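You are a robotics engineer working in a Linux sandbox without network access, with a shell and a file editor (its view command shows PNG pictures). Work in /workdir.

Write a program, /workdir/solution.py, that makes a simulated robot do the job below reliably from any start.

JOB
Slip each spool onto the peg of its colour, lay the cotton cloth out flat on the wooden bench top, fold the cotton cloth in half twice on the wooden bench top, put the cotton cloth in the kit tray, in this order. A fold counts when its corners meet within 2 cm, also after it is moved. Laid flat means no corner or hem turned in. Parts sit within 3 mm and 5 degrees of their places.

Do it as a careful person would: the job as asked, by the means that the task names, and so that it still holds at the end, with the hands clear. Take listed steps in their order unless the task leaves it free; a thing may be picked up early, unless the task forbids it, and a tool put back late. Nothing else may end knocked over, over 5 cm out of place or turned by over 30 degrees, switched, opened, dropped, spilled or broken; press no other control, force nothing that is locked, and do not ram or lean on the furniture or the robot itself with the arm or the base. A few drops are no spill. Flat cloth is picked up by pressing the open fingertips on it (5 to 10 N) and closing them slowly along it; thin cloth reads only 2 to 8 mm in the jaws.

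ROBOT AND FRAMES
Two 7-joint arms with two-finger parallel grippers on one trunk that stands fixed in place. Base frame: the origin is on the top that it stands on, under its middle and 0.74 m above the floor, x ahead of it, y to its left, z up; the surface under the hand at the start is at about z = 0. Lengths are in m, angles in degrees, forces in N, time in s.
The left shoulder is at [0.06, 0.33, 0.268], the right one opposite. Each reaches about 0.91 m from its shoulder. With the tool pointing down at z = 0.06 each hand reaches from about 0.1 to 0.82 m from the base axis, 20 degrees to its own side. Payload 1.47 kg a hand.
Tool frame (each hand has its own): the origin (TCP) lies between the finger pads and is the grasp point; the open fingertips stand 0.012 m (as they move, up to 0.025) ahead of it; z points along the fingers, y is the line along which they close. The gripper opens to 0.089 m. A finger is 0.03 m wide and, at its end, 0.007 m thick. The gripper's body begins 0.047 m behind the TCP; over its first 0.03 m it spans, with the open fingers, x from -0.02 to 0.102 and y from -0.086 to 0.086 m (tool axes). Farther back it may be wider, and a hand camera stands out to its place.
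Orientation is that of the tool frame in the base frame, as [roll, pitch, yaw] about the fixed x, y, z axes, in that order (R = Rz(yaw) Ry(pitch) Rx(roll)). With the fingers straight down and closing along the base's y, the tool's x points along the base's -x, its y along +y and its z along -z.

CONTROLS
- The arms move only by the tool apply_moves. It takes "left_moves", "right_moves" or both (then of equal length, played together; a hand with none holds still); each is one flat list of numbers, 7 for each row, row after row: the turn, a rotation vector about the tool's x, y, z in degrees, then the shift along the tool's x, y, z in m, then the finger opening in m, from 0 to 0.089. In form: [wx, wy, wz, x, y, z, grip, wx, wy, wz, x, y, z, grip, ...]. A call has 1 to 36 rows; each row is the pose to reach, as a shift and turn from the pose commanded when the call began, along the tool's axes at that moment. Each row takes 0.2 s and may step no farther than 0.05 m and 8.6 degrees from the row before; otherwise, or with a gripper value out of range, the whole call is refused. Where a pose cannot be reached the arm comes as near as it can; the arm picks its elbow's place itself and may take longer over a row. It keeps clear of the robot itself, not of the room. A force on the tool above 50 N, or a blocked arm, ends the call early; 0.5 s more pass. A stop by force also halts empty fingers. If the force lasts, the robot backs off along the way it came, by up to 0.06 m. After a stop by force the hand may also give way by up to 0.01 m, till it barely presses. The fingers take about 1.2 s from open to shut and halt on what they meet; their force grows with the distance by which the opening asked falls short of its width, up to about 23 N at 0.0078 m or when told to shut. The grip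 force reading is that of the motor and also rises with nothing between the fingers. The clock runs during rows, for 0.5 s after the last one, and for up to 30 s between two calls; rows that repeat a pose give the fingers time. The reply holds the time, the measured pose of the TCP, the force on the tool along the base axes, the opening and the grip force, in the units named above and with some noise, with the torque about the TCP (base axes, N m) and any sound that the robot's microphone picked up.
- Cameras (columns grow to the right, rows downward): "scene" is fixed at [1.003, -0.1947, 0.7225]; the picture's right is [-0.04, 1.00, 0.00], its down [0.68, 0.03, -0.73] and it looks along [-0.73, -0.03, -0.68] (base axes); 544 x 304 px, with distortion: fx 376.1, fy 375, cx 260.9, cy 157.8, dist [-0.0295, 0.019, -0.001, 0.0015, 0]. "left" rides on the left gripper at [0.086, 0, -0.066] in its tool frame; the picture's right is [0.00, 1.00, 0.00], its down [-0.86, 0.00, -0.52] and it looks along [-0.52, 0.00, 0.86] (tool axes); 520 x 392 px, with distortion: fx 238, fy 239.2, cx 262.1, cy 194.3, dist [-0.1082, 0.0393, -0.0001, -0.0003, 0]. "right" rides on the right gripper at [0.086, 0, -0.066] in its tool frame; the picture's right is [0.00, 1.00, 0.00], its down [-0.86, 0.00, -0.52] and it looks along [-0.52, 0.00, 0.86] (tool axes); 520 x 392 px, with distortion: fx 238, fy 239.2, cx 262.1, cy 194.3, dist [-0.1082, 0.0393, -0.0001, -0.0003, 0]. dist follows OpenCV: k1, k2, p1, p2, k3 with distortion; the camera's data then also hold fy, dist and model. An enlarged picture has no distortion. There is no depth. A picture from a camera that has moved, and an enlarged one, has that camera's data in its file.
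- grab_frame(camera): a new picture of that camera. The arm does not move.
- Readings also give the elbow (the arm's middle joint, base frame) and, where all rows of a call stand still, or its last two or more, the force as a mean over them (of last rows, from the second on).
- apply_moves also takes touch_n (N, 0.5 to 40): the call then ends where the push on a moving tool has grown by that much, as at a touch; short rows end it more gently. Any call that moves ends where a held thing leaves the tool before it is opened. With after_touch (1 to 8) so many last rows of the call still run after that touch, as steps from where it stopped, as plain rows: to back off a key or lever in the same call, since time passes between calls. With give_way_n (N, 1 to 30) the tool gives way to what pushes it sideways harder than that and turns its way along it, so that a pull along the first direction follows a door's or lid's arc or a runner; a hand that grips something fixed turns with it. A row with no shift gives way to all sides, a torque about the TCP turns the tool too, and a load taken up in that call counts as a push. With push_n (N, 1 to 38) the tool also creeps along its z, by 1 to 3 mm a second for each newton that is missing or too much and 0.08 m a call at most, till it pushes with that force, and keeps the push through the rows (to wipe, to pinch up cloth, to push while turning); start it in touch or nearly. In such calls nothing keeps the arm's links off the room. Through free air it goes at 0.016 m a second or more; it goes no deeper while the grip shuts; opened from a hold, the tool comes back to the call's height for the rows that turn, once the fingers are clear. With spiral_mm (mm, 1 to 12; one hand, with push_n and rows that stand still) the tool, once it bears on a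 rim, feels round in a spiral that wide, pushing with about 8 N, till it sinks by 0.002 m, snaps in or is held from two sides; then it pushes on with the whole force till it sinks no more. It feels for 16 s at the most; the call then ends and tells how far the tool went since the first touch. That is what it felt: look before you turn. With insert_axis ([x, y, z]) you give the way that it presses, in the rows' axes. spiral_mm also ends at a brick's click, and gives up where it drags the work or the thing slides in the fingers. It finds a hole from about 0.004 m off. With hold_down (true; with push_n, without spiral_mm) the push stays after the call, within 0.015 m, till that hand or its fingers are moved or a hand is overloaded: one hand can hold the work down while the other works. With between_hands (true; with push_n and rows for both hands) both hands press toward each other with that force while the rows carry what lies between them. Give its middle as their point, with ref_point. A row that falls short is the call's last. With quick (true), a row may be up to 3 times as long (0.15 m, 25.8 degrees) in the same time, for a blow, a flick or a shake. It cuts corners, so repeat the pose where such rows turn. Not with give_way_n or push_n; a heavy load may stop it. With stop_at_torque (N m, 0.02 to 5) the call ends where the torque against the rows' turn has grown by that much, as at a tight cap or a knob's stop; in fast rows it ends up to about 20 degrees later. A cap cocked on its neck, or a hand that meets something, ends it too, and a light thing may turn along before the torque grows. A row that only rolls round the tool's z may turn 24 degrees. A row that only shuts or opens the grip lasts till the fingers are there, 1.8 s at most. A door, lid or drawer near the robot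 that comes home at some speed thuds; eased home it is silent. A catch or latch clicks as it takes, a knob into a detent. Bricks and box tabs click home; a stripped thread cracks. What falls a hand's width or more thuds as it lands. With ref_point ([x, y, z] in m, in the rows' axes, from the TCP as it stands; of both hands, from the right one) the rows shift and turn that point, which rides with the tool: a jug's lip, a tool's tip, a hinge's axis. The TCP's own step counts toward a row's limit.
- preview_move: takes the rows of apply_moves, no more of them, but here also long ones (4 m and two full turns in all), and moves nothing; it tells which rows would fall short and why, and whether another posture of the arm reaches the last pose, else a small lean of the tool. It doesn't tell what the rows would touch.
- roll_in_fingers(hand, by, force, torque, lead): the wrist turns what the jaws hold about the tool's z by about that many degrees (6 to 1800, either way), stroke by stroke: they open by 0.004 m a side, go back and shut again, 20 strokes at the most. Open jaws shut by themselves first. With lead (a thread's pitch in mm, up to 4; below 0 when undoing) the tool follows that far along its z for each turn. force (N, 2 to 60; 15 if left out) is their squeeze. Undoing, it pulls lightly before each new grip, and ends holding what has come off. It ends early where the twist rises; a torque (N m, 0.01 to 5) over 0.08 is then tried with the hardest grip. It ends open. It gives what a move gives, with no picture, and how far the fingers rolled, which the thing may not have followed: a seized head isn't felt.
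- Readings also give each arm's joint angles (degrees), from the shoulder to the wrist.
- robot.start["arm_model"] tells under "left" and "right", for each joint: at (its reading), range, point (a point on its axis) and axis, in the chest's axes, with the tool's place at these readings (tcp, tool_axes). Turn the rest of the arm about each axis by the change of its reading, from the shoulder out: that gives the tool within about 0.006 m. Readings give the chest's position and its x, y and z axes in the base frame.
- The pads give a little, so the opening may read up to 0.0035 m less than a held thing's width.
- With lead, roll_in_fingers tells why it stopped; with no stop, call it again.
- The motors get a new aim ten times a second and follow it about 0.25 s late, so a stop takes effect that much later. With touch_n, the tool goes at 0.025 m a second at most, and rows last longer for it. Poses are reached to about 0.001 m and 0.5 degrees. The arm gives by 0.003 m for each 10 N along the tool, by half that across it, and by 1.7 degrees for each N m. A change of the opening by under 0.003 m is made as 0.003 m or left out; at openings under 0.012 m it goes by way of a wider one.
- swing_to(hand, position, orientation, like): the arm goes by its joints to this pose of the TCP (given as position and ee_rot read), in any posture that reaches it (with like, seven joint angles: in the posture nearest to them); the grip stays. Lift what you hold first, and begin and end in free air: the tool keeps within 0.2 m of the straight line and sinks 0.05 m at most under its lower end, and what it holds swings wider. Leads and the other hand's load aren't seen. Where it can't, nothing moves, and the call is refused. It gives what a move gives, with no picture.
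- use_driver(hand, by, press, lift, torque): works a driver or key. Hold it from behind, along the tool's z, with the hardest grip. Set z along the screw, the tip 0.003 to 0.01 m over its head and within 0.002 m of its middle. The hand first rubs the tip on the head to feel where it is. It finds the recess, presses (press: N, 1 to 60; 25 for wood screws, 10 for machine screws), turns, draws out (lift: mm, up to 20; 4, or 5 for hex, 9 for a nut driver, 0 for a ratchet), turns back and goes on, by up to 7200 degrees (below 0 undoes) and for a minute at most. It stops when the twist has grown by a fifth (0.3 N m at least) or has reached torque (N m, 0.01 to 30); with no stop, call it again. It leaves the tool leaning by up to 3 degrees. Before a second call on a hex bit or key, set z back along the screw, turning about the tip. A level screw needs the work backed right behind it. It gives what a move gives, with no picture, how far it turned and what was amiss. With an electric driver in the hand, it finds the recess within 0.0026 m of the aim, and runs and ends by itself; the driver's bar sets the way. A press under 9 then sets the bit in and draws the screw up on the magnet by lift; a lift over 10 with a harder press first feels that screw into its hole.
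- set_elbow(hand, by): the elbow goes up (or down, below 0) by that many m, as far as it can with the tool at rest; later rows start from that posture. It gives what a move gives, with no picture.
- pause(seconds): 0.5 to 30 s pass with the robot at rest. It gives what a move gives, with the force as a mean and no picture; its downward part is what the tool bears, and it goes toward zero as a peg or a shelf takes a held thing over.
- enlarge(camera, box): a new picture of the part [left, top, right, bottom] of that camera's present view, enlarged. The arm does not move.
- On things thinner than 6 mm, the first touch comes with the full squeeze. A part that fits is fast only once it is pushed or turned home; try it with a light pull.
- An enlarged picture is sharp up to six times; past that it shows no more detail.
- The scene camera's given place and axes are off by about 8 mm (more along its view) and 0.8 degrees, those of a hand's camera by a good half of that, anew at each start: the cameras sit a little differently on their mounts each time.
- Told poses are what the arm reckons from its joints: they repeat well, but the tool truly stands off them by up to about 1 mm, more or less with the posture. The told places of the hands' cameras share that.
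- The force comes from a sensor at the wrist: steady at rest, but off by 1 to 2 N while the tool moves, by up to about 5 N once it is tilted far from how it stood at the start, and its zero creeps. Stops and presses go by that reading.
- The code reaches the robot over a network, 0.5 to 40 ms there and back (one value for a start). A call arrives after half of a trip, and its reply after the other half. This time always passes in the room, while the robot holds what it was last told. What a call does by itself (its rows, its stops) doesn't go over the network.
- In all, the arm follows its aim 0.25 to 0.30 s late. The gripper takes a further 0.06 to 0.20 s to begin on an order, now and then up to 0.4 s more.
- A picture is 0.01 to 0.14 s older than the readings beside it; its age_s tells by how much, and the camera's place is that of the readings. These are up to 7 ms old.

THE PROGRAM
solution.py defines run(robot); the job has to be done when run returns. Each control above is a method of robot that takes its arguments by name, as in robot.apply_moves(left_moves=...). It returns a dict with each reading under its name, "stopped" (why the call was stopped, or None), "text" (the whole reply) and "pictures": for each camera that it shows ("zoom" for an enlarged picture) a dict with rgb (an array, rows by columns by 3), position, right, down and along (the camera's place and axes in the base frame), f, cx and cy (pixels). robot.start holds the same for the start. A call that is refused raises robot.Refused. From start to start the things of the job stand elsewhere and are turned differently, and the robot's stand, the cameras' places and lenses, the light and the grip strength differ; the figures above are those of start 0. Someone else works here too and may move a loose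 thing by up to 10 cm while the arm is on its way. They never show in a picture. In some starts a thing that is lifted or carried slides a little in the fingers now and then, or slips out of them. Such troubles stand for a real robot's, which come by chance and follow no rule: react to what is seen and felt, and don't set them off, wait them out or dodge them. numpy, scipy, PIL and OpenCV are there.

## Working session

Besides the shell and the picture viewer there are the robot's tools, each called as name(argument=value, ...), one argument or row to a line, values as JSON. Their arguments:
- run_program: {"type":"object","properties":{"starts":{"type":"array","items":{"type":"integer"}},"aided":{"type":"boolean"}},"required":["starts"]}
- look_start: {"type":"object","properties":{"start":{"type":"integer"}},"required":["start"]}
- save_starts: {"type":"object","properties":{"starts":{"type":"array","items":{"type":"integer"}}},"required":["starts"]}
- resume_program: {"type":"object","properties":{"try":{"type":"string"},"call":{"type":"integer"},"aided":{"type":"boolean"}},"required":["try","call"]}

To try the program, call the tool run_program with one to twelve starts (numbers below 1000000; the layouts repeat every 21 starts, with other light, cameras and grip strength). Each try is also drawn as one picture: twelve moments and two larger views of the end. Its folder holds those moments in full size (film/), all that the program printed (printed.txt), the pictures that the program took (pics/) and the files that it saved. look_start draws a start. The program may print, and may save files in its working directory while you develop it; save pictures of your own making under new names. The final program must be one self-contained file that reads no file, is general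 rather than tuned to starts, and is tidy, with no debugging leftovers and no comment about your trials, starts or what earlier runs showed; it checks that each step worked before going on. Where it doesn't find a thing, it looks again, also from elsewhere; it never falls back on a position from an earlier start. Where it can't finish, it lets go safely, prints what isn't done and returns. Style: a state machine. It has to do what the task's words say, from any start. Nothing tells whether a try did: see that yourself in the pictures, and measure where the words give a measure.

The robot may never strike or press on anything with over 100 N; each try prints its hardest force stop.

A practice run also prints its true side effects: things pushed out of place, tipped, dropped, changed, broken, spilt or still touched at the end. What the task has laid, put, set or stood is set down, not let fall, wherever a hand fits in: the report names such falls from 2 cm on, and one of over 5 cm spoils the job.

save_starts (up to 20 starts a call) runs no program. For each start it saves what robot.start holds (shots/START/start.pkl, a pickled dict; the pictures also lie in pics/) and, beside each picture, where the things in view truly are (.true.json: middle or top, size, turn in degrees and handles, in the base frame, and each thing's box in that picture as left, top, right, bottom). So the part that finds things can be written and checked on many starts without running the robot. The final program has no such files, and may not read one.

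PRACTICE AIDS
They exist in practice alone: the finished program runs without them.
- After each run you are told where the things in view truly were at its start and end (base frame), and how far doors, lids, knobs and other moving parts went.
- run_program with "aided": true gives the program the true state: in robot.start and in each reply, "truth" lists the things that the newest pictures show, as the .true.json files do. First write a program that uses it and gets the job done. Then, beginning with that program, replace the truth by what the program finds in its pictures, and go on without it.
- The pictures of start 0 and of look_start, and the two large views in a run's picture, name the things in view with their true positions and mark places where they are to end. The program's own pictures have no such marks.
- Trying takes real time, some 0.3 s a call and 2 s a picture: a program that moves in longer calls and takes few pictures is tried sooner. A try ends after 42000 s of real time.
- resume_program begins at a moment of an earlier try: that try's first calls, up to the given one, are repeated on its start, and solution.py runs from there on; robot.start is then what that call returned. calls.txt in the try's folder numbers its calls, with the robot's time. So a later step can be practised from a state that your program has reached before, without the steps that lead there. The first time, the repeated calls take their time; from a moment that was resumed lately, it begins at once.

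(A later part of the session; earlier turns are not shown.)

View /workdir/dev/v.png

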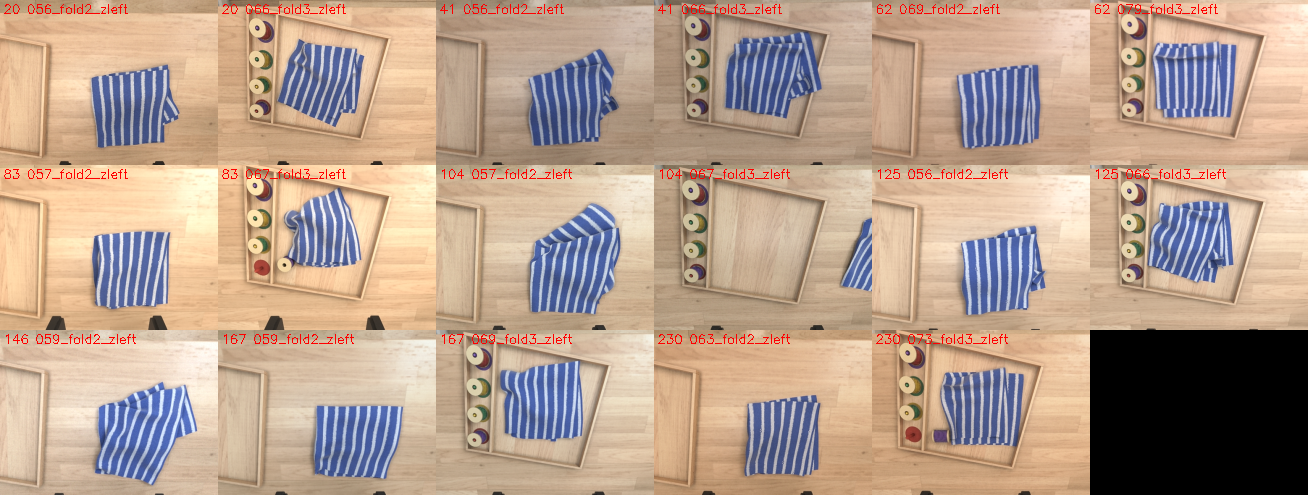

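```bash
cd /workdir; wc -l src/*.py dev/*.py
```

```text
   328 src/a_arms.py
     3 dev/dry.py
    24 dev/e1.py
   191 dev/e10.py
   189 dev/e11.py
   185 dev/e12.py
    41 dev/e13.py
   113 dev/e14.py
   123 dev/e15.py
   114 dev/e16.py
    27 dev/e2.py
    40 dev/e3.py
    25 dev/e4.py
    70 dev/e5.py
   115 dev/e6.py
   122 dev/e7.py
   156 dev/e8.py
   185 dev/e9.py
    36 dev/fake.py
    14 dev/geo.py
    55 dev/hooks.py
    31 dev/kin.py
    13 dev/lay.py
   105 dev/lib0.py
   102 dev/lib12.py
    17 dev/mont.py
     8 dev/off.py
    16 dev/sheet.py
    13 dev/spr.py
    19 dev/tags.py
    15 dev/x.py
  2495 total
```

```bash
cd /workdir; cat src/a_arms.py
```

```text
"""Spools onto their pegs; cloth laid flat, folded twice and put in the kit tray."""
import cv2
import numpy as np
from scipy import ndimage, optimize
from scipy.spatial.transform import Rotation

HANDS = ('left', 'right')
SIDE = {'left': 1, 'right': -1}
OTHER = {'left': 'right', 'right': 'left'}
OPEN = 0.089
DOWN = np.diag([-1.0, 1.0, -1.0])


# ---------------------------------------------------------------- small geometry

def unit(v):
    v = np.asarray(v, float)
    return v / max(np.linalg.norm(v), 1e-12)


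def perp(v):
    return np.array([-v[1], v[0]])


def bearing(v):
    return float(np.degrees(np.arctan2(v[1], v[0])))


def towards(angle):
    return np.array([np.cos(np.radians(angle)), np.sin(np.radians(angle))])


def wrap(angle):
    return (angle + 180.0) % 360.0 - 180.0


def dist(a, b):
    return float(np.linalg.norm(np.asarray(a) - np.asarray(b)))


def turn_between(a, b):
    return float(np.degrees(np.arccos(np.clip((np.trace(a.T @ b) - 1) / 2, -1, 1))))


def tool_axes(yaw, lean_x=0.0, lean_y=0.0):
    """Fingers down, the hand camera looking towards `yaw`; then the fingers lean towards x and y."""
    lean, turn = Rotation.from_rotvec([[lean_y, -lean_x, 0], [0, 0, yaw]], degrees=True).as_matrix()
    return lean @ turn @ DOWN


def fingertips(pose):
    """From the TCP to the middle between the fingertips, at the height of their lowest edge."""
    rot = tool_axes(*pose[3:6])
    ahead = 0.0245 - 0.0125 * np.clip((pose[6] - 0.035) / 0.054, 0, 1) ** 1.6
    return ahead * rot[:, 2] - [0, 0, 0.012 * abs(rot[2, 0]) + (pose[6] / 2 + 0.006) * abs(rot[2, 1])]


class Trouble(Exception):
    """A step did not go as planned; the state machine looks again and decides anew."""


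# ---------------------------------------------------------------- the arms

class Arm:
    """Kinematics of one arm, and its shape as a set of balls."""
    RADII = np.array([.065, .065, .07, .055, .055, .055, .065, .06, .05, .05, .05, .055, .05, .06,
                      .048, .028, .04, .04, .036, .036, .034, .025, .022, .028, .028, .018, .018])
    HAND = slice(14, None)

    def __init__(self, hand, model, chest):
        self.hand = hand
        self.at = np.array(model['at'])
        self.low, self.high = np.array(model['range']).T
        self.axis = np.array([unit(a) for a in model['axis']])
        self.point = np.array(model['point']) + chest
        self.tcp = np.array(model['tcp']) + chest
        self.tool = Rotation.from_matrix(np.array(model['tool_axes']).T).as_matrix()
        self.base = self.point[0, :2]

    def forward(self, q):
        turns = Rotation.from_rotvec(self.axis * (q - self.at)[:, None], degrees=True).as_matrix()
        rot, shift, points, axes = np.eye(3), np.zeros(3), [], []
        for turn, axis, point in zip(turns, self.axis, self.point):
            points.append(rot @ point + shift)
            axes.append(rot @ axis)
            shift = shift + rot @ (point - turn @ point)
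            rot = rot @ turn
        return np.array(points), np.array(axes), rot @ self.tcp + shift, rot @ self.tool

    def inverse(self, q, position, rot, steps=12):
        """The joints that reach the pose with the least motion from q, or None."""
        q = np.array(q, float)
        for _ in range(steps):
            points, axes, here, now = self.forward(q)
            error = np.r_[position - here, 0.3 * Rotation.from_matrix(rot @ now.T).as_rotvec()]
            if np.linalg.norm(error) < 5e-4:
                return q if np.all((q > self.low + 1) & (q < self.high - 1)) else None
            jac = np.vstack([np.cross(axes, position - points).T, 0.3 * axes.T])
            step = np.degrees(jac.T @ np.linalg.solve(jac @ jac.T + 1e-5 * np.eye(6), error))
            q += step * min(1.0, 20 / np.abs(step).max())
        return None

    def balls(self, q, grip):
        points, axes, tcp, rot = self.forward(q)
        shoulder, upper, elbow, wrist = points[0], points[2], points[3], points[4]
        bend = wrist + axes[4] * ((elbow - wrist) @ axes[4])
        top = tcp + rot[:, 2] * ((wrist - tcp) @ rot[:, 2])
        links = [shoulder * [1, 1, 0.2], shoulder * [1, 1, 0.6], shoulder,
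                 0.67 * shoulder + 0.33 * upper, 0.33 * shoulder + 0.67 * upper, upper, elbow, bend,
                 0.75 * bend + 0.25 * wrist, 0.5 * (bend + wrist), 0.25 * bend + 0.75 * wrist, wrist, top,
                 elbow + 0.09 * SIDE[self.hand] * axes[3]]
        half = grip / 2
        hand = np.array([[0, 0, -.19], [0, .04 * SIDE[self.hand], -.165], [0, .018, -.135], [0, -.018, -.135],
                         [0, .022, -.085], [0, -.022, -.085], [-.028, 0, -.11], [.093, 0, -.073], [.06, 0, -.1],
                         [0, half + .018, -.04], [0, -half - .018, -.04], [0, half, .005], [0, -half, .005]])
        return np.vstack([links, tcp + hand @ rot.T])

    def azimuth(self, position):
        return bearing(position[:2] - self.base)

    def ease(self, pose, recline):
        """Leans the tool so that the arm is not stretched out, nor its upper part reclined by more than this."""
        pose = pose.copy()
        for _ in range(30):
            along = tool_axes(*pose[3:6])[:, 2]
            top = pose[:3] - 0.247 * along - self.point[0]
            out = unit(top[:2])
            wrist = np.array([np.linalg.norm(top[:2]), top[2]]) - 0.076 * unit([-along[2], along[:2] @ out])
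            span = np.linalg.norm(wrist)
            opening = np.arccos(np.clip((span ** 2 - 0.0347) / (0.5954 * span), -1, 1))
            back = np.degrees(np.arctan2(wrist[1], wrist[0]) + opening) - 79.8
            if span > 0.632:
                pose[4:6] += 2 * out
            elif back > recline or span < 0.146:
                pose[4:6] -= 2 * out
            else:
                break
        return pose


class Rig:
    """Moves the two arms through waypoints, after playing each path through on the arm model.

    A pose is [x, y, z, yaw, lean_x, lean_y, opening]. A waypoint is a dict of what changes:
    p (place), tip (place of the fingertips), z, by (shift), yaw, lean, grip; rows and step slow it down; ease lets the tool lean.
    """
    REAR_LIMIT = -0.175
    RACK_FRONT = 0.08
    ELBOW_SWAY = 0.14
    POLE = np.array([[0.0, 0.0, z, r] for z, r in [(.04, .06), (.1, .06)] + [(z, .03) for z in np.arange(.15, .9, .04)]])

    def __init__(self, robot):
        self.robot = robot
        self.now = robot.start
        chest = np.array(self.now['chest position'])
        self.arm = {h: Arm(h, self.now['arm_model'][h], chest) for h in HANDS}
        self.grip = {h: min(self.width(h), OPEN) for h in HANDS}
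        self.right_edge = -0.47

    def call(self, control, **arguments):
        try:
            reply = getattr(self.robot, control)(**arguments)
        except self.robot.Refused as refusal:
            raise Trouble(f'{control} was refused: {refusal}')
        if 'left_position' in reply:
            self.now = reply
        return reply

    def position(self, hand):
        return np.array(self.now[hand + '_position'], float)

    def axes(self, hand):
        return Rotation.from_euler('xyz', self.now[hand + '_ee_rot'], degrees=True).as_matrix()

    def joints(self, hand):
        return np.array(self.now[hand + '_joint angles'], float)

    def force(self, hand):
        return np.array(self.now[hand + '_force'], float)

    def width(self, hand):
        return self.now[hand + '_width']

    def squeeze(self, hand):
        return self.now[hand + '_gripper_force']

    def pose(self, hand):
        rot = self.axes(hand)
        lean = unit(rot[:2, 2]) * np.degrees(np.arccos(np.clip(-rot[2, 2], -1, 1)))
        upright = DOWN @ tool_axes(0, *lean).T @ rot @ DOWN
        return np.array([*self.position(hand), bearing(upright[:, 0]), *lean, self.grip[hand]])

    def state(self):
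        return {h: (self.pose(h), self.joints(h)) for h in HANDS}

    def _next_pose(self, hand, pose, q, way, recline):
        arm, goal = self.arm[hand], pose.copy()
        goal[:3] = np.add(way.get('p', way.get('tip', goal[:3])), way.get('by', 0.0))
        goal[2] = way.get('z', goal[2])
        goal[4:6] = way.get('lean', goal[4:6])
        goal[6] = way.get('grip', goal[6])
        if 'yaw' in way:
            middle = pose[3] + wrap(arm.azimuth(goal) - arm.azimuth(pose)) - SIDE[hand] * q[6]
            goal[3] = middle + wrap(way['yaw'] - middle)
        for _ in range(2 if 'tip' in way else 1):
            if 'tip' in way:
                goal[:3] = np.array(way['tip']) - fingertips(goal)
            if way.get('ease'):
                goal = arm.ease(goal, recline)
        if 'tip' in way:
            goal[:3] = np.array(way['tip']) - fingertips(goal)
        return goal

    def gap(self, balls):
        """How far the arms are from each other, from the pole, from the wall and rack behind them and from swaying out."""
        radii = Arm.RADII
        gaps = [(np.linalg.norm(balls['left'][:, None] - balls['right'], axis=2) - radii[:, None] - radii).min()]
        beside = np.maximum(balls['right'][:, :2] - [self.RACK_FRONT, self.right_edge - 0.015], 0)
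        gaps.append((np.linalg.norm(beside, axis=1) - radii).min())
        for own in balls.values():
            gaps.append((own[:, 0] - radii).min() - self.REAR_LIMIT)
            gaps.append(self.ELBOW_SWAY - abs((own[5, :2] - own[2, :2]) @ perp(unit(own[11, :2] - own[2, :2]))))
            gaps.append((np.linalg.norm(own[:, None] - self.POLE[:, :3], axis=2) - radii[:, None] - self.POLE[:, 3]).min())
            gaps.append((np.linalg.norm(own[Arm.HAND, None] - own[:3], axis=2) - radii[Arm.HAND, None] - radii[:3]).min() + 0.015)
        return min(gaps)

    def plan(self, ways, state=None):
        """Rows for the hands and the state after them, or None if the path cannot be followed safely."""
        ways = {h: [w] if isinstance(w, dict) else w for h, w in ways.items()}
        eased = any(way.get('ease') for own in ways.values() for way in own)
        for recline in (29, 21, 12) if eased else (29,):
            planned = self._play(ways, dict(state or self.state()), recline)
            if planned:
                return planned
        return None

    def _play(self, ways, state, recline, step=0.047, turn=7.7):
        balls = {h: self.arm[h].balls(state[h][1], state[h][0][6]) for h in HANDS}
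        least = min(0.0, self.gap(balls) - 0.004)
        rows = {h: [] for h in ways}
        for index in range(max(map(len, ways.values()))):
            legs, count = {}, 1
            for hand, own in ways.items():
                way = own[index] if index < len(own) else {}
                pose, q = state[hand]
                change = self._next_pose(hand, pose, q, way, recline) - pose
                swept = 10 * turn_between(*(tool_axes(*(pose + t * change)[3:6]) for t in (0.45, 0.55)))
                count = max(count, way.get('rows', 1), int(np.ceil(swept / turn)),
                            int(np.ceil(np.linalg.norm(change[:3]) / way.get('step', step))))
                legs[hand] = pose, change
            for k in range(1, count + 1):
                for hand, (pose, change) in legs.items():
                    row = pose + change * k / count
                    rows[hand].append(row)
                    if k % 2 == 0 or k == count:
                        q = self.arm[hand].inverse(state[hand][1], row[:3], tool_axes(*row[3:6]))
                        if q is None:
                            return None
                        state[hand] = row, q
                        balls[hand] = self.arm[hand].balls(q, row[6])
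                if (k % 2 == 0 or k == count) and self.gap(balls) < least:
                    return None
        return rows, state

    def can(self, *stages, state=None):
        """The state after these stages of waypoints, or None."""
        for ways in stages:
            planned = self.plan(ways, state)
            if planned is None:
                return None
            state = planned[1]
        return state

    def move(self, ways, **options):
        """Follows the waypoints. Returns why the motion was stopped, or None."""
        planned = self.plan(ways)
        if planned is None:
            raise Trouble('no safe path')
        rows = planned[0]
        for first in range(0, len(next(iter(rows.values()))), 36):
            moves = {}
            for hand, own in rows.items():
                rot, here, flat = self.axes(hand), self.position(hand), []
                for row in own[first:first + 36]:
                    flat += [*Rotation.from_matrix(rot.T @ tool_axes(*row[3:6])).as_rotvec(degrees=True),
                             *(rot.T @ (row[:3] - here)), np.clip(row[6], 0, OPEN)]
                moves[hand + '_moves'] = [round(float(x), 5) for x in flat]
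            stopped = self.call('apply_moves', **moves, **options)['stopped']
            for hand in rows:
                asked = moves[hand + '_moves'][-1]
                self.grip[hand] = min(self.width(hand), OPEN) if stopped and asked > 0.01 else asked
            if stopped:
                return stopped
            if 'push_n' not in options:
                for hand, own in rows.items():
                    if dist(self.position(hand), own[first:first + 36][-1][:3]) > 0.015:
                        return 'the arm fell short'
        return None

    def go(self, ways, **options):
        stopped = self.move(ways, **options)
        if stopped:
            raise Trouble(stopped)

    def posture(self, hand, pose, flip=0):
        """Joints for the pose with the elbow up; flip (+1 or -1) turns the wrist over, for places near the shoulder."""
        arm = self.arm[hand]
        azimuth = arm.azimuth(pose)
        roll = SIDE[hand] * wrap(pose[3] - azimuth - 180 * (flip == 0))
        if flip:
            seed = [-SIDE[hand] * azimuth + 35 * flip, -15, -30 * flip, 140, 150 * flip, -55, wrap(roll + 45 * flip)]
        else:
            seed = [-SIDE[hand] * azimuth, -15, 0, 125, 0, 65, roll]
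        return arm.inverse(seed, pose[:3], tool_axes(*pose[3:6]), steps=40)

    def swing(self, hand, pose, q):
        orientation = Rotation.from_matrix(tool_axes(*pose[3:6])).as_euler('xyz', degrees=True)
        reply = self.call('swing_to', hand=hand, position=pose[:3].tolist(), orientation=orientation.tolist(), like=q.tolist())
        if reply['stopped']:
            raise Trouble(reply['stopped'])

    def level(self, hand):
        """Brings an elbow that has drifted sideways back up; the hand has to be in free air."""
        if abs(self.joints(hand)[2]) > 25:
            pose = self.pose(hand)
            q = self.posture(hand, pose)
            if q is not None and abs(q[2]) < 15:
                self.swing(hand, pose, q)
```

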